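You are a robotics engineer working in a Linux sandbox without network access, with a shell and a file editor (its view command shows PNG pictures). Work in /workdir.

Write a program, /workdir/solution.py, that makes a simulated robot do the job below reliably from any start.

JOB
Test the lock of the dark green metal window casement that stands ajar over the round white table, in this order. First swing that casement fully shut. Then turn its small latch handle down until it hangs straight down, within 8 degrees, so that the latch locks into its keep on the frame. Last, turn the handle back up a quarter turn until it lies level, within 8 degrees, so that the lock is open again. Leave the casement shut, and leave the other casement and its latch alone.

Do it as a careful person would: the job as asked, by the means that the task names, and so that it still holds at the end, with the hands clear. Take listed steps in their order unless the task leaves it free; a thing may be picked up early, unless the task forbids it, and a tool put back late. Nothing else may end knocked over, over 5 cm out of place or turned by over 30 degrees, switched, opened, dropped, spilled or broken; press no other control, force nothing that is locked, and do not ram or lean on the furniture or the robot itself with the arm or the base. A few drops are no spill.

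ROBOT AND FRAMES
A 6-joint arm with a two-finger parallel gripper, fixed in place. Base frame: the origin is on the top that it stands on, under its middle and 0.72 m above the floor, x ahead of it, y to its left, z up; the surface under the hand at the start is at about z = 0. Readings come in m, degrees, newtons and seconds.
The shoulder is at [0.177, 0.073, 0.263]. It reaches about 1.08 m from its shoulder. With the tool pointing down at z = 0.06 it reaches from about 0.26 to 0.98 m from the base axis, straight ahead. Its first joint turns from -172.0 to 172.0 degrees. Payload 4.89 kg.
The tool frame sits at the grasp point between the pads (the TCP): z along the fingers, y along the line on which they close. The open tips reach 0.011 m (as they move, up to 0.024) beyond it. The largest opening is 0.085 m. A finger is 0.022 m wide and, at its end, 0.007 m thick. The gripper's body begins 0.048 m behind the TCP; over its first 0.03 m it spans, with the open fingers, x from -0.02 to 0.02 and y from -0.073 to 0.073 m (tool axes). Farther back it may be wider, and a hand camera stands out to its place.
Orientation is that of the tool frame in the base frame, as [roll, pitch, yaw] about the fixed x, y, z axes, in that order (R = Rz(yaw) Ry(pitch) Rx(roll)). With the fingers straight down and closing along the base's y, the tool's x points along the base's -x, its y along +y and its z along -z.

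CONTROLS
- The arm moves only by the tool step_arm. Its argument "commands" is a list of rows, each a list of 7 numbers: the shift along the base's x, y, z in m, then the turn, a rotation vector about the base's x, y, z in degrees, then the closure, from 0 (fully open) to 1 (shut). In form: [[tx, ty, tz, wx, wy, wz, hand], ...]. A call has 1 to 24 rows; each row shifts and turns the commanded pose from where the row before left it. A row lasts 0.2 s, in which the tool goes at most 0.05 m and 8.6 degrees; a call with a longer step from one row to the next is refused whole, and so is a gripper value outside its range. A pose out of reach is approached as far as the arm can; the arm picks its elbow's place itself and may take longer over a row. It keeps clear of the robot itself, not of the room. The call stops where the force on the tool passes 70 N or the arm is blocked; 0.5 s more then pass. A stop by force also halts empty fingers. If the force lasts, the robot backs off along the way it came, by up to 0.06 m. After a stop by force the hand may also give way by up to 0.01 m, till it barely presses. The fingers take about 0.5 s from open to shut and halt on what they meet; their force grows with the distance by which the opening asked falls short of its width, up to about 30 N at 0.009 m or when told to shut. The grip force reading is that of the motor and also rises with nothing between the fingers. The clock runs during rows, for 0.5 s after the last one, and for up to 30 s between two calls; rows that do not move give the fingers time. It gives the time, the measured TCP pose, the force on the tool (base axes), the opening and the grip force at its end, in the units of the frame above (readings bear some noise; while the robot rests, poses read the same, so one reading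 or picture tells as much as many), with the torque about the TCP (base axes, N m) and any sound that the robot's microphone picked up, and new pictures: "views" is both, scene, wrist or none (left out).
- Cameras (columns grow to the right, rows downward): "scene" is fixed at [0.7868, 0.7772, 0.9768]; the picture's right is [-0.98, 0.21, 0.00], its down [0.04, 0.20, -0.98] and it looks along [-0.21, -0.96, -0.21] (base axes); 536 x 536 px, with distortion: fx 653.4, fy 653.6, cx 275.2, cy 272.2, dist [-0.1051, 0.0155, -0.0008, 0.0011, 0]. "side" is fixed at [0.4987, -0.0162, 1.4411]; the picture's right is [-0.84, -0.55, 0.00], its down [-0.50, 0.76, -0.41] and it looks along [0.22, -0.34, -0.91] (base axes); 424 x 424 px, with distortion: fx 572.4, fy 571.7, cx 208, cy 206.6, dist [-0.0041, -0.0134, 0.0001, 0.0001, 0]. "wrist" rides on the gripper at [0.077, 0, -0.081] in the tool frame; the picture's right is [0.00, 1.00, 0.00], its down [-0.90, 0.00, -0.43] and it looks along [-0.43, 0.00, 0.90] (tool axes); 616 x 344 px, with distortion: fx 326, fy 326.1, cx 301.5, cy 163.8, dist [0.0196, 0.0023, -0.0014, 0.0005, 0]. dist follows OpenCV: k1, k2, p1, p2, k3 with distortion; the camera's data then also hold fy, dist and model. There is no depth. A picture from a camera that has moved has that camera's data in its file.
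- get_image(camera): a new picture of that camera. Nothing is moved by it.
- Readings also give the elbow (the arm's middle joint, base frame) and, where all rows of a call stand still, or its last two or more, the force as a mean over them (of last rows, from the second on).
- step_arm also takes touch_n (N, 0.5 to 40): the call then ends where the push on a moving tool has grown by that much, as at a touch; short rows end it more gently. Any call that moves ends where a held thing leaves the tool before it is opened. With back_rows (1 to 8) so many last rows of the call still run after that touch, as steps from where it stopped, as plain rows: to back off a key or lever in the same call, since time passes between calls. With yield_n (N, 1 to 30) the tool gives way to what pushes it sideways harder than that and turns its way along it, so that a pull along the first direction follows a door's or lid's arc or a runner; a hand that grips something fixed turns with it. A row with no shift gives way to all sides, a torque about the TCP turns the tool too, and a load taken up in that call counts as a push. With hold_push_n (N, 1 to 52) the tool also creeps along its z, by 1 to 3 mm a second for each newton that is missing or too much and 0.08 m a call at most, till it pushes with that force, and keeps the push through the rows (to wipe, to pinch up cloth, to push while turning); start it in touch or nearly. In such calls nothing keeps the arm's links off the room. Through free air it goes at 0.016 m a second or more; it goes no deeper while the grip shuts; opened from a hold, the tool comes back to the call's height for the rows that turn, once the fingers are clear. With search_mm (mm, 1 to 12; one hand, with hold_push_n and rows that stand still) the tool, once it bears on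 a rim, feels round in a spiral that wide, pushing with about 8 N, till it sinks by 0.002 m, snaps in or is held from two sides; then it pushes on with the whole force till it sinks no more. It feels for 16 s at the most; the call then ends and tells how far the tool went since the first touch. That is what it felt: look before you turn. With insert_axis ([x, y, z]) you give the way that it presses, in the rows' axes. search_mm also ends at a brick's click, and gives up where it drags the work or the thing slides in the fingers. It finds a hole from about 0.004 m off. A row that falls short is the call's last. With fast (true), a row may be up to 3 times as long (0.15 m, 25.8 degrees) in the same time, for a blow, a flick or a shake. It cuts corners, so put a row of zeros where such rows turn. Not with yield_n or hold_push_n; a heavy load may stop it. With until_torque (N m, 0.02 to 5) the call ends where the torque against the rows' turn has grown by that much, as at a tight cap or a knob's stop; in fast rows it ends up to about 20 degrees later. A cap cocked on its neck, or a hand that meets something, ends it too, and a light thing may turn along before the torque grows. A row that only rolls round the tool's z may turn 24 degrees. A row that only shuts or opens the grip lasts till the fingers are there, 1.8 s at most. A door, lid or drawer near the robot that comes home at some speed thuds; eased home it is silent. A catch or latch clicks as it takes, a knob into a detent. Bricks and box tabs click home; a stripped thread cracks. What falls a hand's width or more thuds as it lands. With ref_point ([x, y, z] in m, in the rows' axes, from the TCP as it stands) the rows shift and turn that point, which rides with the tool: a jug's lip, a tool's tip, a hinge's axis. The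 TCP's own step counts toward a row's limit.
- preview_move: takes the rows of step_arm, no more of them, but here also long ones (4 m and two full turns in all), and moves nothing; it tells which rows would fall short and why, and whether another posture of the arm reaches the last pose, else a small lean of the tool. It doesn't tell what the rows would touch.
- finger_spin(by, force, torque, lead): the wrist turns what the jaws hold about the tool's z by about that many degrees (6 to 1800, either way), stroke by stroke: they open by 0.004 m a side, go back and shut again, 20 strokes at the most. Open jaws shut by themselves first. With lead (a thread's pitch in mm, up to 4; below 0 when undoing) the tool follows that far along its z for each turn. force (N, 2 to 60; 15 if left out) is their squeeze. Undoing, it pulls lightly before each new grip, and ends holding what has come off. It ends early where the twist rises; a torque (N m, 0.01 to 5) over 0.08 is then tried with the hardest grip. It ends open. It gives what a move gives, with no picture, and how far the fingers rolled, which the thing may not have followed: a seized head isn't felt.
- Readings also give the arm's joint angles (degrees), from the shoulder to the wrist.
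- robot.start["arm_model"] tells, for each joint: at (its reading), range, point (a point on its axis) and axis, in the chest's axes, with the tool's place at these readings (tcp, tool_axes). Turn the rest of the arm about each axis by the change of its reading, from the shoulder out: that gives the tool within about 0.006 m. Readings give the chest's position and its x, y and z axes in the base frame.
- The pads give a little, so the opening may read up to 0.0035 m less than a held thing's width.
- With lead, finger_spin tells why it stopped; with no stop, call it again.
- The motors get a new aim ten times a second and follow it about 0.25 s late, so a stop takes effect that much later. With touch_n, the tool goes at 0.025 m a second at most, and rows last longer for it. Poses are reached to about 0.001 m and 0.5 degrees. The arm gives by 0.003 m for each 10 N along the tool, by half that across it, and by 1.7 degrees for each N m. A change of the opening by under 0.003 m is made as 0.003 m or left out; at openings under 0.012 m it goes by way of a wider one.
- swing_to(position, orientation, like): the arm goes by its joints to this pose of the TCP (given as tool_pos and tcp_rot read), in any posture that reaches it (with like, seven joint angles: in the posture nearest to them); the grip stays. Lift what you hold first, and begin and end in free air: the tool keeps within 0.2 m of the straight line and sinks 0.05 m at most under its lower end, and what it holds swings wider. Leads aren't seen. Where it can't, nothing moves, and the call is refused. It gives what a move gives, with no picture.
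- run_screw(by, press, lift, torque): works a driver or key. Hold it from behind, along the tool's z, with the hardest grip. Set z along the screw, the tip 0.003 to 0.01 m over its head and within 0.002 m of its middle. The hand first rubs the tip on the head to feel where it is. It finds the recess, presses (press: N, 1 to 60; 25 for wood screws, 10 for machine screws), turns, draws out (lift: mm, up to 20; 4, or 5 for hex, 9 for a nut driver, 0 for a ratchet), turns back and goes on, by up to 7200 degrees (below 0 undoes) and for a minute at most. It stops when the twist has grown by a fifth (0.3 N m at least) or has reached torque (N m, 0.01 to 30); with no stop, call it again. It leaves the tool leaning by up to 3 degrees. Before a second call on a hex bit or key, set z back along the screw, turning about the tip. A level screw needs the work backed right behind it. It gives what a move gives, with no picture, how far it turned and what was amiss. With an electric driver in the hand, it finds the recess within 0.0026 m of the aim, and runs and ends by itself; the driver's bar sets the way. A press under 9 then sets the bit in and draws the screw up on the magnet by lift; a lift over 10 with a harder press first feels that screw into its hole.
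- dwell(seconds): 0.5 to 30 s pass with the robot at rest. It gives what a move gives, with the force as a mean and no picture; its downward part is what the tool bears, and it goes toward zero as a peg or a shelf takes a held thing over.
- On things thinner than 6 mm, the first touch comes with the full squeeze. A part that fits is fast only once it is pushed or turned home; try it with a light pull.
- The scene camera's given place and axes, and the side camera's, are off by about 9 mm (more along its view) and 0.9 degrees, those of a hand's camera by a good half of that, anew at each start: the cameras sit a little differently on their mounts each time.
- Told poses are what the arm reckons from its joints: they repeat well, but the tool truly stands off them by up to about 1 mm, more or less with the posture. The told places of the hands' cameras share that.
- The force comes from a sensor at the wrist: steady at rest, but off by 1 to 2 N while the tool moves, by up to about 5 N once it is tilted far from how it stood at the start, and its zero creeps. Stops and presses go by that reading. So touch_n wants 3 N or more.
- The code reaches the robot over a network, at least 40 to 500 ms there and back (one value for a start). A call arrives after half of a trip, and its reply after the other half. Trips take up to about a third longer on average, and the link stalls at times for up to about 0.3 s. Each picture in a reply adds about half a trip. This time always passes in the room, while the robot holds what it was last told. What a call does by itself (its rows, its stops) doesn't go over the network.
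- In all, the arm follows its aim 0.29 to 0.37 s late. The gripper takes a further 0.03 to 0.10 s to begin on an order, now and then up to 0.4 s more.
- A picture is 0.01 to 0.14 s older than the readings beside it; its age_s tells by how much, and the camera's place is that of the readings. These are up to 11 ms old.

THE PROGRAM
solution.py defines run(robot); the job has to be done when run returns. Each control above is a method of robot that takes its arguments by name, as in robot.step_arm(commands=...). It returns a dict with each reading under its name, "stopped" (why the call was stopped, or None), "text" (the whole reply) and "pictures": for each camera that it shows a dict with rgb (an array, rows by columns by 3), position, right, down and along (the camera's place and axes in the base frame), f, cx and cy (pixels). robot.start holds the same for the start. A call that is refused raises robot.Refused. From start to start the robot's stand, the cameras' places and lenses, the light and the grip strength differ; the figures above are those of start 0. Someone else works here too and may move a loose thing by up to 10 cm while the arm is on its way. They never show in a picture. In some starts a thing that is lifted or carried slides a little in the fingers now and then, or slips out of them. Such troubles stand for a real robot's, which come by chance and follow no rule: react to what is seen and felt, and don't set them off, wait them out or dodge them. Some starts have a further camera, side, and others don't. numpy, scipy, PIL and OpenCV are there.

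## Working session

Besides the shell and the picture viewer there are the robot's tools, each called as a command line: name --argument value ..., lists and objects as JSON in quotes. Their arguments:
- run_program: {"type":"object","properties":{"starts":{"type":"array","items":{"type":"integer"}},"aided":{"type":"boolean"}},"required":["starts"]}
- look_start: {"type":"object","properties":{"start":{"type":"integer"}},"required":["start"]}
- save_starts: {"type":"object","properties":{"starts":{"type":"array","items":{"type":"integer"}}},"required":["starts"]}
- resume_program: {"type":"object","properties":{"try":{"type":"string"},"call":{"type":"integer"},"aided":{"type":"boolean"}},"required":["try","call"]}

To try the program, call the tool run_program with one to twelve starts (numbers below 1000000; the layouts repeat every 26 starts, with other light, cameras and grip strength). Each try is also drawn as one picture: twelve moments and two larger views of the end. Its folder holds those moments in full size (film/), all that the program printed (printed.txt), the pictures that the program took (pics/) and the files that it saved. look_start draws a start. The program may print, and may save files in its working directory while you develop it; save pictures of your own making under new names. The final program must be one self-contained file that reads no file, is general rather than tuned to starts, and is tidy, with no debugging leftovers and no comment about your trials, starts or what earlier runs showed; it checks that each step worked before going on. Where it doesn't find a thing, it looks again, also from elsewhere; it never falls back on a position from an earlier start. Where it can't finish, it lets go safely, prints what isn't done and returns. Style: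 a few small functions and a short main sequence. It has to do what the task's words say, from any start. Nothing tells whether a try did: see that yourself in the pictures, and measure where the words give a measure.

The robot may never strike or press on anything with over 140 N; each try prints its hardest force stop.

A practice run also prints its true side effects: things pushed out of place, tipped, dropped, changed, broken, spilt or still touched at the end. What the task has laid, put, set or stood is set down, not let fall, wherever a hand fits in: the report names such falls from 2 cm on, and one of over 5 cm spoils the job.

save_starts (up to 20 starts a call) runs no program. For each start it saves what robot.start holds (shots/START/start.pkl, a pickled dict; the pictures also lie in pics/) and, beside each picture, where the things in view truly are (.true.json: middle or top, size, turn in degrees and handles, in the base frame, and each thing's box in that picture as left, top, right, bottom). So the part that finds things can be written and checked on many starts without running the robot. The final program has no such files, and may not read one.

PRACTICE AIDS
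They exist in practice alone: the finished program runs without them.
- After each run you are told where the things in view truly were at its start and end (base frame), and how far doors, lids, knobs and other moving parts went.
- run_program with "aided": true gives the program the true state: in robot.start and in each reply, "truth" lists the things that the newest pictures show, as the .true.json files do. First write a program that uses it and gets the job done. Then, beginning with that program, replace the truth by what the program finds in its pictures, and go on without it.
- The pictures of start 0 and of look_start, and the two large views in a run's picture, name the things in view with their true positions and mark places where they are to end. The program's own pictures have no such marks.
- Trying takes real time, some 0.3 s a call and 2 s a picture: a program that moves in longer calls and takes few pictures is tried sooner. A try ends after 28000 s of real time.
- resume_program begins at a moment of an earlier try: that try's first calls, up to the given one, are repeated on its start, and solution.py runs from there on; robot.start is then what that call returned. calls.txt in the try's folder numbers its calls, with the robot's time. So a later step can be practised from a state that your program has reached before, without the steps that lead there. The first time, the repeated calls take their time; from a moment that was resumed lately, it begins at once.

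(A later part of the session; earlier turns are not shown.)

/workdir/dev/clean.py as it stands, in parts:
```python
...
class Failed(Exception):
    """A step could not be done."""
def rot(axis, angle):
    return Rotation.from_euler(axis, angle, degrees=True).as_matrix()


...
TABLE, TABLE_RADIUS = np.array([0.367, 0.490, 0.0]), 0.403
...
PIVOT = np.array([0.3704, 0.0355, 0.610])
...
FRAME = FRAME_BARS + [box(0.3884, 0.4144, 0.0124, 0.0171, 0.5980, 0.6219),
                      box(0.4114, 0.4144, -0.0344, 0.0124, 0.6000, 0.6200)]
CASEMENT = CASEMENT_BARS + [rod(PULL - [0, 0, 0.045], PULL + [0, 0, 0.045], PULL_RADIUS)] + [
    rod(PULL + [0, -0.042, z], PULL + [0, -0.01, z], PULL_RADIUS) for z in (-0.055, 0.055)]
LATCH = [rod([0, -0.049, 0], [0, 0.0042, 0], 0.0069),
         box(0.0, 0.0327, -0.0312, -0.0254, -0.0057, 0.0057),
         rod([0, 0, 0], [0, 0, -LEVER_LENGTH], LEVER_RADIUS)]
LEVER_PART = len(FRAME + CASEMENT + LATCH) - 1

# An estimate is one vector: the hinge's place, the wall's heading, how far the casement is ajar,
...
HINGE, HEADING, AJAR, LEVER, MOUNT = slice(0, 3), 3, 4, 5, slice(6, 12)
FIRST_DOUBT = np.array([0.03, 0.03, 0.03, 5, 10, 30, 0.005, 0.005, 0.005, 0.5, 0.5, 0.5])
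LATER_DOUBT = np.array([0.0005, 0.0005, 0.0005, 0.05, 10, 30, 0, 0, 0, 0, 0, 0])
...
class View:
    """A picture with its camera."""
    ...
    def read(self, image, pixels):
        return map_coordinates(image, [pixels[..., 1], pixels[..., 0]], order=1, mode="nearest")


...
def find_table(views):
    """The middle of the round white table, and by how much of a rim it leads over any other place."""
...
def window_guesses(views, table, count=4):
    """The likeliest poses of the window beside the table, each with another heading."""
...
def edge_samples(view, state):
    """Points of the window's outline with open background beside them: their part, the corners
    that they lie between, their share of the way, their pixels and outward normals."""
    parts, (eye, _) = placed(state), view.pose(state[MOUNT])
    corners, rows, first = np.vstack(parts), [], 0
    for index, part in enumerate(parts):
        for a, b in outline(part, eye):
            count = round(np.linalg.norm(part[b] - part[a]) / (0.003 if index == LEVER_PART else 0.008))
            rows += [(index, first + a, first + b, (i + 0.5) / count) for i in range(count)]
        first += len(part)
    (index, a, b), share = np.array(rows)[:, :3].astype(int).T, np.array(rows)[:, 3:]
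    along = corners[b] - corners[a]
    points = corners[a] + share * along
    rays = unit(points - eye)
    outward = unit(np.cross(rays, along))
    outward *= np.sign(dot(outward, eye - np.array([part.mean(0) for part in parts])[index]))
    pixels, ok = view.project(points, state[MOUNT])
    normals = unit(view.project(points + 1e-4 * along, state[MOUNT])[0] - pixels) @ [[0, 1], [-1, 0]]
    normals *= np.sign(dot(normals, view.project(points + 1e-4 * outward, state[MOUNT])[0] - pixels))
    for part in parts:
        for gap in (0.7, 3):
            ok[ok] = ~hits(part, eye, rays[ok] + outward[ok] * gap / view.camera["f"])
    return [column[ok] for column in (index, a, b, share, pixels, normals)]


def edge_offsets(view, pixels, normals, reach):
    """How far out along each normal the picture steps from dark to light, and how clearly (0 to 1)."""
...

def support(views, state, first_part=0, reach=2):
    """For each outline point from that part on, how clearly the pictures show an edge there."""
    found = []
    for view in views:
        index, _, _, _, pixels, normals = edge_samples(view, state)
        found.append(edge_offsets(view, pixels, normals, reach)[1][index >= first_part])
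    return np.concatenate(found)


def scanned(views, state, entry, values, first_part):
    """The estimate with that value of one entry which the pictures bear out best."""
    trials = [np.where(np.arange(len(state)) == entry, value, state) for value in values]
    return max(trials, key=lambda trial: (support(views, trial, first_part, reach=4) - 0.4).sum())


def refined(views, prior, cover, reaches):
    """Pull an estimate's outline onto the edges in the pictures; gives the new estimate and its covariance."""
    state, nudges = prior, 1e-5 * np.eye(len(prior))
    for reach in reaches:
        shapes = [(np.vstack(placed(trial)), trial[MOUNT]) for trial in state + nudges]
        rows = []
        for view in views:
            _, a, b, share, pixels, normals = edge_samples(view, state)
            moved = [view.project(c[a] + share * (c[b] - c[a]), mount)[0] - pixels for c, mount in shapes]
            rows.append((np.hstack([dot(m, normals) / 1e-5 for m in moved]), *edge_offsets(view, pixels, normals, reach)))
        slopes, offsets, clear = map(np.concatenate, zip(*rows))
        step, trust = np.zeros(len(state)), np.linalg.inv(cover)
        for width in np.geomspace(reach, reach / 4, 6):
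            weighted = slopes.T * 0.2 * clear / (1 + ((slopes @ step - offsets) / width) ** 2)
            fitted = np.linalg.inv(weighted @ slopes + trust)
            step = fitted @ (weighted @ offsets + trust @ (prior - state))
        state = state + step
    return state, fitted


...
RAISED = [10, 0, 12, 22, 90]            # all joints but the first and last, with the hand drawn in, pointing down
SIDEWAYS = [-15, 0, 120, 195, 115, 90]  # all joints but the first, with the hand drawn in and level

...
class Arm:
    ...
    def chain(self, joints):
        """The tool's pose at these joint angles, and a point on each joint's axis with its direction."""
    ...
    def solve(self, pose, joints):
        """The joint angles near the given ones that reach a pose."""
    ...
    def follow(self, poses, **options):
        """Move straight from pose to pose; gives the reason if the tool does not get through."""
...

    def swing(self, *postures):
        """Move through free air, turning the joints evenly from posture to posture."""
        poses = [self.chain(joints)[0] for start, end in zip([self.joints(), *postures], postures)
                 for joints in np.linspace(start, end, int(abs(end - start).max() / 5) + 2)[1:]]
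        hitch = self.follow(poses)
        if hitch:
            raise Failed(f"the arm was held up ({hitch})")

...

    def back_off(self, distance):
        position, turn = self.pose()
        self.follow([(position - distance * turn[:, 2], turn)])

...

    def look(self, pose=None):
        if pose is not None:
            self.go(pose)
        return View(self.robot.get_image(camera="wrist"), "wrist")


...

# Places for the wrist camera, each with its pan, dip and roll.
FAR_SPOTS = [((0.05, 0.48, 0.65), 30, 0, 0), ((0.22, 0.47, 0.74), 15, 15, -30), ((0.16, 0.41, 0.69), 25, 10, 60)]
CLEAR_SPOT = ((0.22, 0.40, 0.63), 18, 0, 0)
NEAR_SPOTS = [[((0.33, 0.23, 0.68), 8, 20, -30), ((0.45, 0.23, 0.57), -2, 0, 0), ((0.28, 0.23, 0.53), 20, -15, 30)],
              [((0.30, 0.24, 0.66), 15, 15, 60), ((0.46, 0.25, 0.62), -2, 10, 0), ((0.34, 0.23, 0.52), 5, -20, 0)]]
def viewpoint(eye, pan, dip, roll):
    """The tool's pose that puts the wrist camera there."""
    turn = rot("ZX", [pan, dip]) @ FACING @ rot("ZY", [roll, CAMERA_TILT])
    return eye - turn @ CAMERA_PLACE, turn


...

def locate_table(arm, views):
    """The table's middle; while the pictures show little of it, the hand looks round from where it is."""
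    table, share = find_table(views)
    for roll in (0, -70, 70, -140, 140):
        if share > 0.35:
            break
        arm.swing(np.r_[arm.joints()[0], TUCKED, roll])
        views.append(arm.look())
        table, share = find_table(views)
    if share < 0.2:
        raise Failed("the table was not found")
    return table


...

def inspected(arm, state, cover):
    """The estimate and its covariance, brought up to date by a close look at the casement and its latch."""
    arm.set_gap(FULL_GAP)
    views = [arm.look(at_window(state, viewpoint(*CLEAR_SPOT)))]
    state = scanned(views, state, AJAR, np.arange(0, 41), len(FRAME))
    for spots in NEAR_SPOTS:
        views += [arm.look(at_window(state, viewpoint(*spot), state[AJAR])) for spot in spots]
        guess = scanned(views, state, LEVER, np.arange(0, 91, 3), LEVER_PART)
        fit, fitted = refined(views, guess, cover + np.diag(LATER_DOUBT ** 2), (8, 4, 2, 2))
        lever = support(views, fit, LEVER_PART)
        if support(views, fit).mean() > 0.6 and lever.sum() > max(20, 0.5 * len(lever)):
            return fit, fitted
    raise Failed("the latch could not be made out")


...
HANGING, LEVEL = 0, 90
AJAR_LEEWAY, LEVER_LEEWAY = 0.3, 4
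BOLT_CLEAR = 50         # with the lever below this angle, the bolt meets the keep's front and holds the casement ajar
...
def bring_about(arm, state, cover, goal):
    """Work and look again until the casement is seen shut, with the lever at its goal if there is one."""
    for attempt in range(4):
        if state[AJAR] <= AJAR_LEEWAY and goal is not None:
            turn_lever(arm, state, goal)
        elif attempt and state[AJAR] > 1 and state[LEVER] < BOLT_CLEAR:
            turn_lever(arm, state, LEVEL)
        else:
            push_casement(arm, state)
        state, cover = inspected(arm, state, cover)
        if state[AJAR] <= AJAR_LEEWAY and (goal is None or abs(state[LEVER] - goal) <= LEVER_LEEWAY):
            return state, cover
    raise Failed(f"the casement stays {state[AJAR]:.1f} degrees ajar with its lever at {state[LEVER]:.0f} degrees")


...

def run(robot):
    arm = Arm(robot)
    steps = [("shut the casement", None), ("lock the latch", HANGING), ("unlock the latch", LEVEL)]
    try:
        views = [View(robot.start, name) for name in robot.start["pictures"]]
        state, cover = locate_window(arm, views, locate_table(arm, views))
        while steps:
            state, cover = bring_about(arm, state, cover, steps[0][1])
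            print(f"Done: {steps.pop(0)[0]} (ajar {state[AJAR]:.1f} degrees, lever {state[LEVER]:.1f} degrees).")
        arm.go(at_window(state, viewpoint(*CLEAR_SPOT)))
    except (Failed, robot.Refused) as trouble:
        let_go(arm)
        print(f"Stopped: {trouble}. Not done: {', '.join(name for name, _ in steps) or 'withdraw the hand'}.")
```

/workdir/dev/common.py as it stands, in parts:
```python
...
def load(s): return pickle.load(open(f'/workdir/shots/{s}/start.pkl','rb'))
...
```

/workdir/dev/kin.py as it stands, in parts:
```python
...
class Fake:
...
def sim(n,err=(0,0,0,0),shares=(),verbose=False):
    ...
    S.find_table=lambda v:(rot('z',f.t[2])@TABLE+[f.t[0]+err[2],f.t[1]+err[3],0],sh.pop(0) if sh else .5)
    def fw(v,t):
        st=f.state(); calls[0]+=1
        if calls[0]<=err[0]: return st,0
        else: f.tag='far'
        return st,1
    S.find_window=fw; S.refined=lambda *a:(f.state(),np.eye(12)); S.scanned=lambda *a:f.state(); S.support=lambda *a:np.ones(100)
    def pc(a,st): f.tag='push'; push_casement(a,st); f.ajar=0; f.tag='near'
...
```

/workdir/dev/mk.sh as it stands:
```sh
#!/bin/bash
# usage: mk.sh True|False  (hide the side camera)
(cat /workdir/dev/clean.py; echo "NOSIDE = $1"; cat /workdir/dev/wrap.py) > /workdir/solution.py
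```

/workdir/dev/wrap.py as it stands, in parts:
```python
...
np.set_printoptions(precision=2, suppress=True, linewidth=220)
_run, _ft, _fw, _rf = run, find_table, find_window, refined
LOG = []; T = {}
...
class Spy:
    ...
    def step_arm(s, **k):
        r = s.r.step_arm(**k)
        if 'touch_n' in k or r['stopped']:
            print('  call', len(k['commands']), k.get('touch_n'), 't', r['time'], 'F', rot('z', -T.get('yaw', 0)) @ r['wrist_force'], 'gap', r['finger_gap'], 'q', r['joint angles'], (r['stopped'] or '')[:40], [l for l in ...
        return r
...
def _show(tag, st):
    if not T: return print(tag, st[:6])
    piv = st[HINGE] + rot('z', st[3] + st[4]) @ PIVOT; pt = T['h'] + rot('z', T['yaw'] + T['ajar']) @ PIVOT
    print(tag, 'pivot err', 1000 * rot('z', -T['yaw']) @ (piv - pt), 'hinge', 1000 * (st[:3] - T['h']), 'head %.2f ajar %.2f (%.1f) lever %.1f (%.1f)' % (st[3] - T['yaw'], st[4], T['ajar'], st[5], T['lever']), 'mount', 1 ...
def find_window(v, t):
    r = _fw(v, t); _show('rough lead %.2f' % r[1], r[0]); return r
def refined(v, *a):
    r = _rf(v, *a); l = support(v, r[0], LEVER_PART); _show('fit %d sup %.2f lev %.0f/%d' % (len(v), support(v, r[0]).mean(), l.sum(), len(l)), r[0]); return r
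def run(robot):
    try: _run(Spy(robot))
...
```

```bash
cd /workdir; python3 - <<'E'
p='/workdir/dev/clean.py'; s=open(p).read()
a=s.index("def locate_table(arm, views):"); b=s.index("def inspected(")
s=s[:a]+'''def locate_table(arm):
    """The table's middle; the arm turns and looks about until the pictures leave no doubt."""
    views = [View(arm.robot.start, name) for name in arm.robot.start["pictures"]]
    bearings = [0, 55, -55, 110]
    while True:
        table, lead = find_table(views)
        if lead > (0.2 if bearings else 0.1):
            return table
        if not bearings:
            raise Failed("the table was not found")
        arm.face(bearings.pop(0))
        views.append(arm.look())


def locate_window(arm, table):
    """The window's estimate and its covariance, from the free air over the table's near side."""
    ahead = np.degrees(np.arctan2(table[1], table[0]))
    arm.face(ahead)
    arm.swing(np.r_[ahead, SIDEWAYS])
    for aside, rise in ((0, 0), (10, 0.07), (35, 0), (60, 0.07)):
        views = [arm.look(viewpoint(table + rot("z", ahead) @ eye + [0, 0, rise], ahead + aside + pan, dip, roll))
                 for eye, pan, dip, roll in TABLE_SPOTS]
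        for guess in window_guesses(views, table):
            state, cover = refined(views, guess, np.diag(FIRST_DOUBT ** 2), (14, 14, 14, 8, 4, 2))
            if borne_out(support(views, state), 200):
                return state, cover
    raise Failed("the window was not found")


'''+s[b:]
s=s.replace('''        lever = support(views, fit, LEVER_PART)
        if support(views, fit).mean() > 0.6 and lever.sum() > max(20, 0.5 * len(lever)):
''','''        if borne_out(support(views, fit), 200) and borne_out(support(views, fit, LEVER_PART), 25):
''')
s=s.replace('''def scanned(''','''def borne_out(clearness, least):
    """Whether most of these outline points, and at least so many, were seen as edges."""
    return clearness.sum() > max(least, 0.65 * len(clearness))


def scanned(''')
s=s.replace('''# Places for the wrist camera, each with its pan, dip and roll.
FAR_SPOTS = [((0.05, 0.48, 0.65), 30, 0, 0), ((0.22, 0.47, 0.74), 15, 15, -30), ((0.16, 0.41, 0.69), 25, 10, 60)]
''','''# Places for the wrist camera, each with its pan, dip and roll. TABLE_SPOTS are reckoned from the
# table's middle with x away from the robot, the others in the window's frame.
TABLE_SPOTS = [((-0.21, 0.0, 0.68), 25, 0, 0), ((-0.07, 0.0, 0.74), 8, 15, -30), ((-0.17, -0.02, 0.58), 20, 0, 40)]
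''')
s=s.replace("SIDEWAYS = [-15, 0, 120, 195, 115, 90]  #","SIDEWAYS = [0, 0, 100, 190, 115, 90]    #")
a=s.index("    def swing(self"); b=s.index("    def back_off(")
s=s[:a]+'''    def swing(self, *postures, strict=True):
        """Move through free air, turning the joints evenly from posture to posture."""
        poses = [self.chain(joints)[0] for start, end in zip([self.joints(), *postures], postures)
                 for joints in np.linspace(start, end, int(abs(end - start).max() / 5) + 2)[1:]]
        hitch = self.follow(poses)
        if hitch and (strict or self.reply["stopped"]):
            raise Failed(f"the arm was held up ({hitch})")

    def go(self, pose, strict=True):
        self.swing(self.solve(pose, self.joints()), strict=strict)

    def face(self, bearing):
        """Draw the hand in and up, then turn the whole arm to that bearing."""
        joints = self.joints()
        self.swing(np.r_[joints[0], RAISED, joints[-1]], np.r_[bearing, RAISED, 0])

'''+s[b:]
s=s.replace('''    def look(self, pose=None):
        if pose is not None:
            self.go(pose)
''','''    def look(self, pose=None):
        """A wrist picture from here, or from as near to that pose as the arm gets."""
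        if pose is not None:
            self.go(pose, strict=False)
''')
s=s.replace('''        views = [View(robot.start, name) for name in robot.start["pictures"]]
        state, cover = locate_window(arm, views, locate_table(arm, views))
''','''        state, cover = locate_window(arm, locate_table(arm))
''')
open(p,'w').write(s)
p='/workdir/dev/kin.py'; s=open(p).read()
a=s.index("    def fw(v,t):"); b=s.index("    def pc(")
s=s[:a]+'''    def fw(v,t):
        calls[0]+=1
        if calls[0]>err[0]: yield f.state()
    S.window_guesses=fw; S.refined=lambda *a:(f.state(),np.eye(12)); S.scanned=lambda *a:f.state(); S.support=lambda *a:np.ones(1000)
'''+s[b:]
open(p,'w').write(s)
p='/workdir/dev/wrap.py'; s=open(p).read()
s=s.replace("find_table, find_window, refined","find_table, window_guesses, refined")
s=s.replace('''def find_window(v, t):
    r = _fw(v, t); _show('rough lead %.2f' % r[1], r[0]); return r
''','''def window_guesses(v, t):
    for g in _fw(v, t): _show('rough', g); yield g
''')
s=s.replace("'fit %d sup %.2f lev %.0f/%d' % (len(v), support(v, r[0]).mean(),","'fit %d sup %.2f/%d lev %.0f/%d' % (len(v), support(v, r[0]).mean(), len(support(v, r[0])),")
s=s.replace("if 'touch_n' in k or r['stopped']:","if 'out of reach' in r['text']: print('  SHORT', r['joint angles'], [l for l in r['text'].split('\\n') if 'out of reach' in l])\n        if k.get('touch_n', 99) < 10 and len(k['commands']) > 5 or r['stopped']:")
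open(p,'w').write(s)
E
cp dev/clean.py solution.py; cd dev; cat > s4.py <<'E'
from kin import *
for n in (0,1,2): sim(n,verbose=True)
for n in (15,40,41,216789,28,19,32): 
    sim(n,(0,0,-.03,-.03)); sim(n,(1,0,.03,-.03)); sim(n,(3,0,-.03,.03),shares=(0,0,0,0))
E
python3 s4.py
```

```text
  transit 91 min [-58.  -6.   0.  12.  22.  90. -58.] max [  7.  21.   0. 112. 242. 135. 114.] clear 0.090
  push 55 min [-23.  10.   0.  56. 182. 115.  90.] max [ -4.  36.   0. 111. 242. 142. 114.] clear -0.025
  near 150 min [-29.   6.   0.  61. 141. 105.  89.] max [ -9.  51.   0. 108. 249. 144. 158.] clear 0.036
  turn0 61 min [-29.  24.   0.  53. 191. 105. 104.] max [-17.  54.   0.  96. 249. 144. 162.] clear -0.015
  turn90 61 min [-29.  21.   0.  56. 161. 105. 104.] max [-17.  52.   0.  96. 249. 144. 162.] clear -0.015
0 (0, 0, 0, 0) rows 418 transit clear 0.090 (start 0.090) j6max 144 j7max 162 j2min -6
  transit 86 min [39. -3.  0.  8. 20. 90. -0.] max [ 48.  24.   0. 109. 242. 138. 112.] clear 0.171
  push 56 min [ 22.  12.   0.  51. 180. 115.  90.] max [ 43.  39.   0. 107. 242. 142. 112.] clear -0.025
  near 150 min [ 17.   8.   0.  56. 140. 105.  89.] max [ 35.  54.   0. 105. 247. 144. 159.] clear 0.036
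  turn0 61 min [ 17.  27.   0.  47. 189. 105. 104.] max [ 28.  57.   0.  92. 247. 144. 162.] clear -0.015
  turn90 61 min [ 17.  23.   0.  51. 160. 105. 104.] max [ 27.  55.   0.  92. 247. 143. 162.] clear -0.015
1 (0, 0, 0, 0) rows 414 transit clear 0.171 (start 0.308) j6max 144 j7max 162 j2min -3
  transit 94 min [-37.  -4.   0.  12.  22.  90. -37.] max [ 45.  23.   0. 109. 243. 138. 112.] clear 0.123
  push 56 min [ 18.  13.   0.  47. 178. 110.  90.] max [ 39.  41.   0. 107. 243. 138. 112.] clear -0.025
  near 151 min [ 12.   7.   0.  55. 141. 101.  87.] max [ 29.  54.   0. 106. 246. 140. 161.] clear 0.036
  turn0 61 min [ 12.  28.   0.  44. 188. 101. 106.] max [ 24.  59.   0.  89. 246. 140. 164.] clear -0.015
  turn90 61 min [ 12.  25.   0.  48. 161. 101. 106.] max [ 23.  57.   0.  89. 246. 140. 164.] clear -0.015
2 (0, 0, 0, 0) rows 423 transit clear 0.123 (start 0.130) j6max 140 j7max 164 j2min -4
15 (0, 0, -0.03, -0.03) rows 420 transit clear 0.140 (start 0.336) j6max 144 j7max 162 j2min -11
15 (1, 0, 0.03, -0.03) rows 465 transit clear 0.126 (start 0.336) j6max 144 j7max 162 j2min -5
15 (3, 0, -0.03, 0.03) rows 645 transit clear 0.097 (start 0.336) j6max 144 j7max 162 j2min -13
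40 (0, 0, -0.03, -0.03) rows 435 transit clear 0.094 (start 0.098) j6max 140 j7max 164 j2min -10
40 (1, 0, 0.03, -0.03) rows 476 transit clear 0.094 (start 0.098) j6max 140 j7max 164 j2min -10
40 (3, 0, -0.03, 0.03) rows 640 transit clear 0.094 (start 0.098) j6max 140 j7max 164 j2min -10
41 (0, 0, -0.03, -0.03) rows 424 transit clear 0.064 (start 0.102) j6max 144 j7max 162 j2min -12
41 (1, 0, 0.03, -0.03) rows 469 transit clear 0.064 (start 0.102) j6max 144 j7max 162 j2min -5
41 (3, 0, -0.03, 0.03) rows 648 transit clear 0.065 (start 0.102) j6max 144 j7max 162 j2min -13
216789 (0, 0, -0.03, -0.03) rows 433 transit clear 0.056 (start 0.058) j6max 144 j7max 162 j2min -9
216789 (1, 0, 0.03, -0.03) rows 474 transit clear 0.056 (start 0.058) j6max 144 j7max 162 j2min -9
216789 (3, 0, -0.03, 0.03) rows 637 transit clear 0.056 (start 0.058) j6max 144 j7max 162 j2min -9
28 (0, 0, -0.03, -0.03) rows 428 transit clear 0.123 (start 0.183) j6max 140 j7max 164 j2min -10
28 (1, 0, 0.03, -0.03) rows 469 transit clear 0.123 (start 0.183) j6max 140 j7max 164 j2min -7
28 (3, 0, -0.03, 0.03) rows 633 transit clear 0.122 (start 0.183) j6max 140 j7max 164 j2min -6
19 (0, 0, -0.03, -0.03) rows 418 transit clear 0.180 (start 0.331) j6max 144 j7max 162 j2min -9
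19 (1, 0, 0.03, -0.03) rows 460 transit clear 0.128 (start 0.331) j6max 144 j7max 162 j2min -7
19 (3, 0, -0.03, 0.03) rows 631 transit clear 0.084 (start 0.331) j6max 144 j7max 162 j2min -5
32 (0, 0, -0.03, -0.03) rows 419 transit clear 0.065 (start 0.065) j6max 144 j7max 162 j2min -12
32 (1, 0, 0.03, -0.03) rows 464 transit clear 0.065 (start 0.065) j6max 144 j7max 162 j2min -5
32 (3, 0, -0.03, 0.03) rows 643 transit clear 0.065 (start 0.065) j6max 144 j7max 162 j2min -13
```

```bash
cd /workdir; dev/mk.sh True; python3 -c "import solution"
```

```text
(no output)
```

run_program --starts '[41,216789,7,28,32,19]' --aided true

```text
start 41: the program ran to its end; ended at 148 s after 60 calls; force stops 0; side effects: none; picture: runs/012_start41/film.png
truly, at the start (base frame, m): near window casement middle [0.609, -0.347, 0.629], turned to 19.8 degrees (shut 0.0, open 50.0); near window latch middle [0.751, -0.252, 0.599], turned to 60.0 degrees (shut 0.0, open 90.0)
truly, at the end (base frame, m): near window casement middle [0.614, -0.413, 0.629], turned to 0.0 degrees (shut 0.0, open 50.0); near window latch middle [0.776, -0.371, 0.608], turned to 90.0 degrees (shut 0.0, open 90.0)
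truly, parts that move: near window casement turns from 0 (shut) to 50 (open) degrees: 19.8 at the start, -0 to 19.8 on the way, 0 at the end; near window latch turns from 0 (shut) to 90 (open) degrees: 60 at the start, -0 to 90 on the way, 90 at the end; far window latch turns from 0 (shut) to 90 (open) degrees: 0 at the start, 0 to 0 on the way, 0 at the end
table 2 (array([0.78, 0.1 , 0.  ]), np.float64(0.1527777777777778)) [-11.   4.   0.]
table 3 (array([0.8 , 0.08, 0.  ]), np.float64(0.6666666666666666)) [  9. -16.   0.]
rough pivot err [  9.11 -20.71   0.  ] hinge [-3.  8.  0.] head 0.00 ajar 15.00 (19.8) lever 45.0 (60.0) mount [0. 0. 0.] [0. 0. 0.]
fit 3 sup 0.91/1385 lev 81/91 pivot err [-0.61  0.24  1.12] hinge [-0.18 -0.67  1.12] head 0.13 ajar 19.83 (19.8) lever 60.2 (60.0) mount [ 2.64 -0.65 -3.65] [ 0.29 -0.08  0.38]
  call 21 7 t 49.4 F [ 1.6  0.5 -0.9] gap 0.0 q [-22.3, 34.2, 0.0, 58.7, 183.1, 135.9, 89.9] stopped in row 15: the force on the tool []
fit 4 sup 0.97/1159 lev 138/141 pivot err [-0.24  1.12  1.44] hinge [-0.18  0.49  1.44] head 0.02 ajar 0.08 (-0.0) lever 60.0 (59.9) mount [ 2.17 -1.69 -3.91] [ 0.21 -0.02  0.36]
Done: shut the casement (ajar 0.1 degrees, lever 60.0 degrees).
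  call 21 7 t 86.1 F [-0.7 -1.4 -1.4] gap 0.0175 q [-22.0, 52.7, 0.0, 55.3, 221.5, 139.7, 161.7] stopped in row 16: the force on the tool []
fit 4 sup 0.97/1083 lev 58/58 pivot err [-0.32  1.5   1.59] hinge [-0.24  0.67  1.59] head -0.00 ajar 0.13 (0.0) lever -0.2 (-0.0) mount [ 2.3  -1.62 -3.9 ] [ 0.22 -0.02  0.35]
Done: lock the latch (ajar 0.1 degrees, lever -0.2 degrees).
  call 21 7 t 125.3 F [ 2.1  0.  -4.2] gap 0.0175 q [-24.1, 25.6, 0.0, 72.9, 165.4, 137.6, 111.7] stopped in row 16: the force on the tool []
fit 4 sup 0.97/1098 lev 93/100 pivot err [-0.23  1.17  1.6 ] hinge [-0.18  0.68  1.6 ] head -0.01 ajar 0.09 (0.0) lever 90.0 (90.0) mount [ 2.27 -1.55 -3.94] [ 0.23 -0.01  0.35]
Done: unlock the latch (ajar 0.1 degrees, lever 90.0 degrees).

start 216789: the program ran to its end; ended at 143 s after 60 calls; force stops 0; side effects: none; picture: runs/012_start216789/film.png
truly, at the start (base frame, m): near window casement middle [0.711, 0.15, 0.629], turned to 19.8 degrees (shut 0.0, open 50.0); near window latch middle [0.744, 0.317, 0.599], turned to 60.0 degrees (shut 0.0, open 90.0)
truly, at the end (base frame, m): near window casement middle [0.761, 0.107, 0.629], turned to 0.0 degrees (shut 0.0, open 50.0); near window latch middle [0.847, 0.251, 0.608], turned to 90.0 degrees (shut 0.0, open 90.0)
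truly, parts that move: near window casement turns from 0 (shut) to 50 (open) degrees: 19.8 at the start, -0 to 19.8 on the way, 0 at the end; near window latch turns from 0 (shut) to 90 (open) degrees: 60 at the start, -0 to 90 on the way, 90 at the end; far window latch turns from 0 (shut) to 90 (open) degrees: 0 at the start, 0 to 0 on the way, 0 at the end
table 2 (array([0.48, 0.58, 0.  ]), np.float64(0.0)) [-47.03 -11.99   0.  ]
table 3 (array([0.52, 0.6 , 0.  ]), np.float64(0.22222222222222227)) [-7.03  8.01  0.  ]
rough pivot err [ 36.33 -47.98   0.  ] hinge [-14.86  28.29   0.  ] head -3.00 ajar 10.00 (19.8) lever 45.0 (60.0) mount [0. 0. 0.] [0. 0. 0.]
fit 3 sup 0.90/1538 lev 116/130 pivot err [-0.6  -1.35  0.27] hinge [ 0.51 -1.37  0.27] head -0.03 ajar 19.82 (19.8) lever 60.3 (60.0) mount [ -3.47   8.27 -14.45] [0.35 0.12 0.96]
  call 21 7 t 48.9 F [ 1.63  1.34 -3.4 ] gap 0.0 q [22.7, 37.5, 0.0, 53.4, 181.2, 136.1, 89.9] stopped in row 15: the force on the tool []
fit 4 sup 0.98/1162 lev 147/148 pivot err [-0.81  0.55  0.92] hinge [-0.88 -0.26  0.92] head -0.06 ajar 0.07 (-0.0) lever 60.0 (59.9) mount [ -3.49   7.74 -15.95] [0.33 0.13 0.95]
Done: shut the casement (ajar 0.1 degrees, lever 60.0 degrees).
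  call 21 7 t 84.4 F [-0.07 -0.78 -5.1 ] gap 0.0177 q [22.9, 56.3, 0.0, 48.7, 219.1, 139.6, 161.0] stopped in row 16: the force on the tool []
fit 4 sup 0.97/1062 lev 33/33 pivot err [-0.66  1.14  0.92] hinge [-1.05  0.15  0.92] head -0.05 ajar 0.10 (0.0) lever 0.0 (-0.0) mount [ -3.47   7.56 -16.33] [0.32 0.13 0.95]
Done: lock the latch (ajar 0.1 degrees, lever 0.0 degrees).
  call 21 7 t 122.0 F [ 1.84  0.99 -7.3 ] gap 0.0173 q [21.0, 28.5, 0.0, 68.6, 163.6, 138.0, 112.2] stopped in row 15: the force on the tool []
fit 4 sup 0.97/1123 lev 92/99 pivot err [-0.68  0.84  1.  ] hinge [-1.11  0.14  1.  ] head -0.05 ajar 0.05 (0.0) lever 90.0 (90.0) mount [ -3.49   7.49 -16.43] [0.32 0.14 0.94]
Done: unlock the latch (ajar 0.0 degrees, lever 90.0 degrees).

start 7: the program ran to its end; ended at 134 s after 60 calls; force stops 0; side effects: none; picture: runs/012_start7/film.png
truly, at the start (base frame, m): near window casement middle [0.711, 0.15, 0.629], turned to 19.8 degrees (shut 0.0, open 50.0); near window latch middle [0.744, 0.317, 0.599], turned to 60.0 degrees (shut 0.0, open 90.0)
truly, at the end (base frame, m): near window casement middle [0.761, 0.107, 0.629], turned to 0.0 degrees (shut 0.0, open 50.0); near window latch middle [0.846, 0.251, 0.608], turned to 90.0 degrees (shut 0.0, open 90.0)
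truly, parts that move: near window casement turns from 0 (shut) to 50 (open) degrees: 19.8 at the start, -0 to 19.8 on the way, 0 at the end; near window latch turns from 0 (shut) to 90 (open) degrees: 60 at the start, -0 to 90 on the way, 90 at the end; far window latch turns from 0 (shut) to 90 (open) degrees: 0 at the start, 0 to 0 on the way, 0 at the end
table 2 (array([0.52, 0.58, 0.  ]), np.float64(0.0)) [ -7.03 -11.99   0.  ]
table 3 (array([0.54, 0.6 , 0.  ]), np.float64(0.2777777777777777)) [12.97  8.01  0.  ]
rough pivot err [ 26.74 -45.78   0.  ] hinge [-14.92  17.94   0.  ] head -1.50 ajar 10.00 (19.8) lever 45.0 (60.0) mount [0. 0. 0.] [0. 0. 0.]
fit 3 sup 0.90/1476 lev 101/111 pivot err [-0.34  0.65 -0.17] hinge [ 0.06 -0.06 -0.17] head 0.15 ajar 19.77 (19.8) lever 60.3 (60.0) mount [ 4.06 -2.45 -1.95] [ 0.18 -0.17 -0.22]
  call 21 7 t 45.9 F [-2.12  4.81  7.2 ] gap 0.0 q [22.8, 37.3, 0.0, 53.7, 180.9, 136.1, 89.9] stopped in row 16: the force on the tool []
fit 4 sup 0.97/1152 lev 135/138 pivot err [-0.15  1.06  0.3 ] hinge [-0.2   0.11  0.3 ] head 0.09 ajar 0.04 (-0.0) lever 60.1 (59.9) mount [ 3.86 -2.87 -1.83] [ 0.14 -0.11 -0.23]
Done: shut the casement (ajar 0.0 degrees, lever 60.1 degrees).
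  call 21 7 t 79.1 F [-4.38  4.38  8.2 ] gap 0.0173 q [23.0, 56.1, 0.0, 49.0, 218.6, 139.8, 161.8] stopped in row 15: the force on the tool []
fit 4 sup 0.97/1083 lev 58/58 pivot err [-0.19  1.58  0.3 ] hinge [-0.31  0.21  0.3 ] head 0.08 ajar 0.11 (0.0) lever 0.1 (-0.0) mount [ 3.89 -2.94 -1.87] [ 0.14 -0.1  -0.24]
Done: lock the latch (ajar 0.1 degrees, lever 0.1 degrees).
  call 21 7 t 114.6 F [-0.71  3.68  2.6 ] gap 0.0184 q [20.8, 28.3, 0.0, 69.0, 164.1, 137.4, 111.8] stopped in row 18: the force on the tool []
fit 4 sup 0.96/1119 lev 93/100 pivot err [-0.09  1.93  0.36] hinge [-0.56  0.59  0.36] head 0.08 ajar 0.10 (0.0) lever 90.1 (90.0) mount [ 3.87 -3.06 -2.12] [ 0.14 -0.1  -0.24]
Done: unlock the latch (ajar 0.1 degrees, lever 90.1 degrees).

start 28: the program ran to its end; ended at 141 s after 60 calls; force stops 0; side effects: none; picture: runs/012_start28/film.png
truly, at the start (base frame, m): near window casement middle [0.747, 0.115, 0.629], turned to 19.8 degrees (shut 0.0, open 50.0); near window latch middle [0.78, 0.282, 0.599], turned to 60.0 degrees (shut 0.0, open 90.0)
truly, at the end (base frame, m): near window casement middle [0.797, 0.072, 0.629], turned to 0.0 degrees (shut 0.0, open 50.0); near window latch middle [0.882, 0.216, 0.608], turned to 90.0 degrees (shut 0.0, open 90.0)
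truly, parts that move: near window casement turns from 0 (shut) to 50 (open) degrees: 19.8 at the start, -0 to 19.8 on the way, 0 at the end; near window latch turns from 0 (shut) to 90 (open) degrees: 60 at the start, -0 to 90 on the way, 90 at the end; far window latch turns from 0 (shut) to 90 (open) degrees: 0 at the start, 0 to 0 on the way, 0 at the end
table 2 (array([ 0.64, -0.56,  0.  ]), np.float64(2.7755575615628914e-17)) [   77.97 -1116.99     0.  ]
table 3 (array([0.54, 0.56, 0.  ]), np.float64(0.24999999999999994)) [-22.03   3.01   0.  ]
rough pivot err [ 20.98 -26.34   0.  ] hinge [-10.03  15.01   0.  ] head 0.00 ajar 12.50 (19.8) lever 45.0 (60.0) mount [0. 0. 0.] [0. 0. 0.]
fit 3 sup 0.91/1535 lev 123/131 pivot err [-0.43 -2.22  0.82] hinge [ 0.8  -1.7   0.82] head -0.02 ajar 19.74 (19.8) lever 60.3 (60.0) mount [0.52 0.09 1.55] [-0.59  0.48  0.1 ]
  call 21 7 t 47.6 F [-3.75  4.17  0.5 ] gap 0.0 q [18.5, 38.8, 0.0, 51.0, 179.8, 131.2, 90.0] stopped in row 13: the force on the tool []
fit 4 sup 0.98/1103 lev 139/142 pivot err [-0.54 -0.38  0.98] hinge [-0.19 -0.58  0.98] head -0.07 ajar 0.05 (-0.0) lever 60.0 (59.9) mount [ 0.16 -0.62  0.44] [-0.62  0.52  0.1 ]
Done: shut the casement (ajar 0.1 degrees, lever 60.0 degrees).
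  call 21 7 t 83.1 F [-6.08  3.96  1.8 ] gap 0.0177 q [19.1, 57.6, 0.0, 46.2, 215.7, 135.9, 163.7] stopped in row 16: the force on the tool []
fit 4 sup 0.98/1028 lev 58/58 pivot err [-0.57  0.39  1.04] hinge [-0.48 -0.29  1.04] head -0.06 ajar 0.10 (0.0) lever 0.1 (-0.0) mount [ 0.06 -0.74  0.06] [-0.62  0.52  0.1 ]
Done: lock the latch (ajar 0.1 degrees, lever 0.1 degrees).
  call 21 7 t 120.4 F [-4.31  2.62 -3.9 ] gap 0.0171 q [16.8, 30.7, 0.0, 65.6, 164.7, 134.0, 109.5] stopped in row 15: the force on the tool []
fit 4 sup 0.98/1061 lev 94/100 pivot err [-0.66  0.38  1.02] hinge [-0.66 -0.26  1.02] head -0.05 ajar 0.07 (0.0) lever 90.0 (90.0) mount [ 0.03 -0.69 -0.07] [-0.62  0.53  0.1 ]
Done: unlock the latch (ajar 0.1 degrees, lever 90.0 degrees).

start 32: the program ran to its end; ended at 149 s after 58 calls; force stops 0; side effects: none; picture: runs/012_start32/film.png
truly, at the start (base frame, m): near window casement middle [0.609, -0.347, 0.629], turned to 19.8 degrees (shut 0.0, open 50.0); near window latch middle [0.751, -0.252, 0.599], turned to 60.0 degrees (shut 0.0, open 90.0)
truly, at the end (base frame, m): near window casement middle [0.614, -0.413, 0.629], turned to -0.0 degrees (shut 0.0, open 50.0); near window latch middle [0.776, -0.371, 0.608], turned to 90.0 degrees (shut 0.0, open 90.0)
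truly, parts that move: near window casement turns from 0 (shut) to 50 (open) degrees: 19.8 at the start, -0 to 19.8 on the way, -0 at the end; near window latch turns from 0 (shut) to 90 (open) degrees: 60 at the start, -0 to 90 on the way, 90 at the end; far window latch turns from 0 (shut) to 90 (open) degrees: 0 at the start, 0 to 0 on the way, 0 at the end
table 2 (array([0.8 , 0.12, 0.  ]), np.float64(0.27777777777777773)) [ 9. 24.  0.]
rough pivot err [ 11.7  -28.11   0.  ] hinge [-3.7   9.77  0.  ] head -1.50 ajar 15.00 (19.8) lever 45.0 (60.0) mount [0. 0. 0.] [0. 0. 0.]
fit 3 sup 0.90/1438 lev 98/113 pivot err [ 0.52 -1.83  0.31] hinge [ 1.58 -4.06  0.31] head 0.14 ajar 20.04 (19.8) lever 60.2 (60.0) mount [ 1.38 -1.9  -7.91] [ 0.52 -0.63 -0.09]
  call 21 7 t 46.8 F [-2.5  3.3  0.2] gap 0.0 q [-22.3, 34.0, 0.0, 58.9, 182.9, 135.5, 89.9] stopped in row 12: the force on the tool []
fit 4 sup 0.97/1197 lev 144/146 pivot err [-0.07  1.27  0.8 ] hinge [0.04 0.11 0.8 ] head 0.05 ajar 0.13 (-0.0) lever 60.0 (59.9) mount [  1.5   -2.4  -11.29] [ 0.52 -0.63 -0.13]
Done: shut the casement (ajar 0.1 degrees, lever 60.0 degrees).
  call 21 7 t 84.9 F [-5.1  3.   0.1] gap 0.0177 q [-22.1, 52.7, 0.0, 55.3, 221.6, 139.5, 161.7] stopped in row 16: the force on the tool []
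fit 4 sup 0.97/1119 lev 58/58 pivot err [-0.04  1.47  1.06] hinge [0.05 0.47 1.06] head 0.04 ajar 0.12 (0.0) lever -0.3 (-0.0) mount [  1.68  -2.54 -11.57] [ 0.51 -0.63 -0.12]
Done: lock the latch (ajar 0.1 degrees, lever -0.3 degrees).
  call 21 7 t 125.0 F [-2.1  2.  -2.3] gap 0.0177 q [-24.2, 25.6, 0.0, 72.9, 165.1, 137.6, 111.9] stopped in row 15: the force on the tool []
fit 4 sup 0.97/1136 lev 93/100 pivot err [-0.1   1.59  1.08] hinge [-0.02  0.71  1.08] head 0.05 ajar 0.09 (-0.0) lever 89.9 (90.0) mount [  1.74  -2.51 -11.77] [ 0.51 -0.64 -0.12]
Done: unlock the latch (ajar 0.1 degrees, lever 89.9 degrees).

start 19: the program ran to its end; ended at 138 s after 58 calls; force stops 0; side effects: none; picture: runs/012_start19/film.png
truly, at the start (base frame, m): near window casement middle [0.711, 0.15, 0.629], turned to 19.8 degrees (shut 0.0, open 50.0); near window latch middle [0.744, 0.317, 0.599], turned to 60.0 degrees (shut 0.0, open 90.0)
truly, at the end (base frame, m): near window casement middle [0.761, 0.107, 0.629], turned to 0.0 degrees (shut 0.0, open 50.0); near window latch middle [0.847, 0.251, 0.608], turned to 90.0 degrees (shut 0.0, open 90.0)
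truly, parts that move: near window casement turns from 0 (shut) to 50 (open) degrees: 19.8 at the start, -0 to 19.8 on the way, 0 at the end; near window latch turns from 0 (shut) to 90 (open) degrees: 60 at the start, -0 to 90 on the way, 90 at the end; far window latch turns from 0 (shut) to 90 (open) degrees: 0 at the start, 0 to 0 on the way, 0 at the end
table 2 (array([0.52, 0.58, 0.  ]), np.float64(0.375)) [ -7.03 -11.99   0.  ]
rough pivot err [ 3.94 -5.7   0.  ] hinge [32.81 -9.51  0.  ] head 1.50 ajar 22.50 (19.8) lever 45.0 (60.0) mount [0. 0. 0.] [0. 0. 0.]
fit 3 sup 0.89/1694 lev 115/126 pivot err [-0.35 -1.28  0.77] hinge [ 0.66 -1.16  0.77] head 0.02 ajar 19.78 (19.8) lever 60.2 (60.0) mount [  0.66   2.78 -10.75] [-0.05 -0.13  0.49]
  call 21 7 t 44.0 F [ 1.2  -2.62  0.9 ] gap 0.0 q [22.7, 37.3, 0.0, 53.5, 181.0, 135.8, 89.8] stopped in row 15: the force on the tool []
fit 4 sup 0.98/1163 lev 145/147 pivot err [-0.72  0.82  0.75] hinge [-0.89 -0.09  0.75] head -0.05 ajar 0.09 (-0.0) lever 60.1 (59.9) mount [  0.32   2.06 -12.12] [-0.09 -0.11  0.49]
Done: shut the casement (ajar 0.1 degrees, lever 60.1 degrees).
  call 21 7 t 79.8 F [-2.19 -4.74 -0.6 ] gap 0.0171 q [22.8, 56.1, 0.0, 49.1, 219.2, 139.4, 161.4] stopped in row 16: the force on the tool []
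fit 4 sup 0.97/1094 lev 58/58 pivot err [-0.56  1.24  0.78] hinge [-0.92  0.19  0.78] head -0.04 ajar 0.11 (0.0) lever 0.1 (-0.0) mount [  0.37   1.92 -12.34] [-0.09 -0.11  0.49]
Done: lock the latch (ajar 0.1 degrees, lever 0.1 degrees).
  call 21 7 t 117.2 F [ 1.06 -3.18 -3.9 ] gap 0.0168 q [20.9, 28.3, 0.0, 68.7, 163.2, 137.8, 112.3] stopped in row 15: the force on the tool []
fit 4 sup 0.97/1124 lev 93/100 pivot err [-0.58  1.27  0.65] hinge [-1.1   0.31  0.65] head -0.05 ajar 0.09 (0.0) lever 90.1 (90.0) mount [  0.35   1.89 -12.58] [-0.09 -0.11  0.49]
Done: unlock the latch (ajar 0.1 degrees, lever 90.1 degrees).
```

```bash
cd /workdir; python3 - <<'E'
p='/workdir/dev/clean.py'; s=open(p).read()
s=s.replace('''LEVER_PART = len(FRAME + CASEMENT + LATCH) - 1
''','''PARTS = range(len(FRAME + CASEMENT + LATCH))
FRAME_PARTS, CASEMENT_PARTS, LEVER_PARTS = PARTS[:len(FRAME)], PARTS[len(FRAME):-1], PARTS[-1:]
''')
s=s.replace("(0.003 if index == LEVER_PART else 0.008)","(0.003 if index in LEVER_PARTS else 0.008)")
a=s.index("def support("); b=s.index("def refined(")
s=s[:a]+'''def support(views, state, parts, reach=2):
    """For each outline point of these parts, how clearly the pictures show an edge there."""
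    found = []
    for view in views:
        index, _, _, _, pixels, normals = edge_samples(view, state)
        found.append(edge_offsets(view, pixels, normals, reach)[1][np.isin(index, parts)])
    return np.concatenate(found)


def borne_out(views, state, *groups):
    """Whether the pictures show most of the outline of each group of parts where the estimate has it."""
    found = [support(views, state, parts) for parts in groups]
    return all(clear.sum() > max(25, 0.7 * len(clear)) for clear in found)


def scanned(views, state, entry, values, parts):
    """The estimate with that value of one entry which fits these parts to the pictures best."""
    trials = [np.where(np.arange(len(state)) == entry, value, state) for value in values]
    return max(trials, key=lambda trial: (support(views, trial, parts, reach=4) - 0.4).sum())


'''+s[b:]
s=s.replace("if borne_out(support(views, state), 200):","if borne_out(views, state, FRAME_PARTS, CASEMENT_PARTS):")
s=s.replace("if borne_out(support(views, fit), 200) and borne_out(support(views, fit, LEVER_PART), 25):","if borne_out(views, fit, FRAME_PARTS, CASEMENT_PARTS, LEVER_PARTS):")
s=s.replace("np.arange(0, 41), len(FRAME))","np.arange(0, 41), CASEMENT_PARTS)").replace("np.arange(0, 91, 3), LEVER_PART)","np.arange(0, 91, 3), LEVER_PARTS)")
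s=s.replace("0.005, 0.005, 0.005, 0.5, 0.5, 0.5]","0.005, 0.005, 0.01, 0.6, 0.6, 0.6]")
s=s.replace("((0.45, 0.23, 0.57), -2, 0, 0)","((0.46, 0.225, 0.57), -3, 0, 0)")
s=s.replace("AJAR_LEEWAY, LEVER_LEEWAY = 0.3, 4","AJAR_LEEWAY, LEVER_LEEWAY = 0.4, 4").replace("for attempt in range(4):","for attempt in range(5):")
open(p,'w').write(s)
p='/workdir/dev/wrap.py'; s=open(p).read()
a=s.index("def refined("); b=s.index("def run(")
s=s[:a]+'''def refined(v, *a):
    r = _rf(v, *a); _show('fit %d ' % len(v) + ' '.join('%.2f/%d' % (c.mean(), len(c)) for c in [support(v, r[0], g) for g in (FRAME_PARTS, CASEMENT_PARTS, LEVER_PARTS)]), r[0]); return r
'''+s[b:]
open(p,'w').write(s)
E
cp dev/clean.py solution.py; cd dev; cat > r4.py <<'E'
import sys,os,time,pickle,glob; sys.path.insert(0,'/workdir')
from solution import *
from common import load
np.set_printoptions(precision=1,suppress=True,linewidth=200)
V=lambda e:View({'pictures':{'wrist':e['pic']}},'wrist')
G=(FRAME_PARTS,CASEMENT_PARTS,LEVER_PARTS); rng=np.random.default_rng(int(sys.argv[2]))
sup=lambda v,s:[support(v,s,g) for g in G]
for r in sorted(glob.glob('../runs/012_*'))[eval(sys.argv[1])]:
    L=pickle.load(open(r+'/log.pkl','rb')); T=L[0]['T']; V_=[V(e) for e in L[-15:]]; far=V_[:3]; print(r)
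    true=np.r_[T['h'],T['yaw'],19.8,45,np.zeros(6)]; good=[]; bad=[]
    for k in range(40):
        g=true.copy(); dh=rng.normal()*7; g[3]+=dh; g[4]=rng.uniform(0,45); tab=T['h']+rot('z',T['yaw'])@TABLE
        g[:3]=tab-rot('z',g[3])@TABLE+np.r_[rng.normal(size=2)*.03,0]
        st,cov=refined(far,g,np.diag(FIRST_DOUBT**2),(14,14,14,8,4,2))
        piv=st[HINGE]+rot('z',st[3]+st[4])@PIVOT; pt=T['h']+rot('z',T['yaw'])@rot('z',19.8)@PIVOT
        s=[c.mean() if len(c) else 0 for c in sup(far,st)]; ok=borne_out(far,st,*G[:2])
        (good if ok else bad).append([1000*np.linalg.norm(piv-pt),abs(st[3]-T['yaw']),abs(st[4]-19.8),100*s[0],100*s[1],100*min(s[:2])])
        if ok: keep=st,cov
    good,bad=np.array(good),np.array(bad); print('  accepted',len(good),'min',good.min(0),'max',good.max(0)); print('  rejected',len(bad),'min',bad.min(0),'max',bad.max(0))
    st,cov=keep
    for k in range(3):
        v=V_[3+4*k:7+4*k]; st=scanned(v[:1],st,AJAR,np.arange(0,41),CASEMENT_PARTS); a=st[AJAR]; st=scanned(v,st,LEVER,np.arange(0,91,3),LEVER_PARTS)
        st,cov=refined(v,st,cov+np.diag(LATER_DOUBT**2),(8,4,2,2)); print('   scan',a,'ajar %.2f lever %.1f'%(st[4],st[5]),' '.join('%.2f/%d'%(c.mean(),len(c)) for c in sup(v,st)),1000*st[6:9])
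# pictures without the window
d=load(15); v=[View(d,'wrist')]*3
for g in window_guesses(v,np.array([-.5,-.6,0.])):
    st,cov=refined(v,g,np.diag(FIRST_DOUBT**2),(14,14,14,8,4,2)); print('blank',[len(c) for c in sup(v,st)],borne_out(v,st,*G), scanned(v,st,LEVER,[0,3],LEVER_PARTS)[5])
E
(python3 r4.py "slice(0,3)" 0 > a.txt 2>&1 & python3 r4.py "slice(3,6)" 1 > b.txt 2>&1; wait); cat a.txt b.txt
```

```text
../runs/012_start19
  accepted 12 min [ 0.9  0.   0.  70.2 76.2 70.2] max [48.9  0.1  1.4 90.7 86.2 86.2]
  rejected 28 min [14.4  0.   1.3 22.6 16.9 16.9] max [202.5  22.4  27.7  86.7  54.3  54.2]
   scan 0.0 ajar 0.07 lever 60.1 0.98/617 0.97/406 0.99/147 [  0.3   2.  -12.4]
   scan 0.0 ajar 0.10 lever 0.0 0.97/619 0.97/417 1.00/58 [  0.3   1.8 -12.6]
   scan 0.0 ajar 0.08 lever 90.1 0.97/626 0.97/400 0.93/100 [  0.3   1.8 -12.8]
../runs/012_start216789
  accepted 3 min [ 0.9  0.   0.  91.  85.5 85.5] max [ 1.8  0.1  0.3 91.3 86.5 86.5]
  rejected 37 min [ 9.4  0.1  0.3 16.8 12.2 12.2] max [244.4  23.3  32.2  90.7  56.8  56.8]
   scan 0.0 ajar 0.06 lever 60.0 0.97/616 0.97/402 0.99/148 [ -3.5   7.7 -16.2]
   scan 0.0 ajar 0.09 lever 0.0 0.98/624 0.97/405 0.99/33 [ -3.5   7.5 -16.5]
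   scan 0.0 ajar 0.04 lever 90.0 0.98/627 0.97/397 0.93/99 [ -3.5   7.4 -16.6]
../runs/012_start28
  accepted 11 min [ 2.3  0.   0.  92.1 87.2 87.2] max [ 2.7  0.   0.1 92.1 87.2 87.2]
  rejected 29 min [36.6  0.   0.  25.2  6.9  6.9] max [171.7  14.   31.   83.9  65.9  59.2]
   scan 0.0 ajar 0.05 lever 60.0 0.99/570 0.97/387 0.98/142 [ 0.1 -0.6  0.4]
   scan 0.0 ajar 0.10 lever 0.1 0.98/575 0.97/395 1.00/58 [ 0.  -0.8  0. ]
   scan 0.0 ajar 0.07 lever 90.0 0.98/580 0.98/381 0.94/100 [ 0.  -0.7 -0.1]
blank [0, 0, 0] False 0.0
blank [0, 0, 0] False 0.0
blank [0, 0, 0] False 0.0
blank [0, 0, 0] False 0.0
../runs/012_start32
  accepted 10 min [ 1.3  0.1  0.2 91.9 80.8 80.8] max [ 1.7  0.2  0.2 92.3 84.8 84.8]
  rejected 30 min [ 6.9  0.   1.8 24.9  3.3  3.3] max [239.9  20.8  38.9  92.1  58.4  58.4]
   scan 1.0 ajar 0.12 lever 60.0 0.96/660 0.97/402 0.98/146 [  1.5  -2.4 -11.5]
   scan 0.0 ajar 0.11 lever -0.3 0.97/653 0.97/408 1.00/58 [  1.7  -2.6 -11.7]
   scan 0.0 ajar 0.08 lever 89.9 0.97/652 0.97/391 0.93/100 [  1.7  -2.5 -11.9]
../runs/012_start41
  accepted 13 min [ 1.3  0.1  0.  91.1 72.  72. ] max [ 2.4  0.2  0.1 91.3 89.  89. ]
  rejected 27 min [22.   0.   1.2 27.3  6.6  6.6] max [197.5  15.2  36.5  90.7  53.5  53.5]
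   scan 0.0 ajar 0.08 lever 60.0 0.97/623 0.97/393 0.98/141 [ 2.2 -1.7 -4. ]
   scan 0.0 ajar 0.13 lever -0.2 0.97/626 0.97/400 1.00/58 [ 2.3 -1.6 -4. ]
   scan 0.0 ajar 0.08 lever 90.0 0.98/614 0.97/384 0.93/100 [ 2.3 -1.6 -4. ]
../runs/012_start7
  accepted 7 min [ 0.7  0.2  0.  71.2 73.2 71.2] max [32.5  0.5  0.7 90.4 88.6 88.6]
  rejected 33 min [14.3  0.   0.3 33.9  7.6  7.6] max [233.1  11.1  38.3  84.6  59.7  59.7]
   scan 0.0 ajar 0.04 lever 60.1 0.97/627 0.96/393 0.98/138 [ 3.9 -2.9 -1.8]
   scan 0.0 ajar 0.11 lever 0.1 0.97/621 0.96/401 1.00/58 [ 3.9 -2.9 -1.9]
   scan 1.0 ajar 0.10 lever 90.1 0.97/635 0.96/387 0.93/100 [ 3.9 -3.1 -2.1]
blank [0, 0, 0] False 0.0
blank [0, 0, 0] False 0.0
blank [0, 0, 0] False 0.0
blank [0, 0, 0] False 0.0
```

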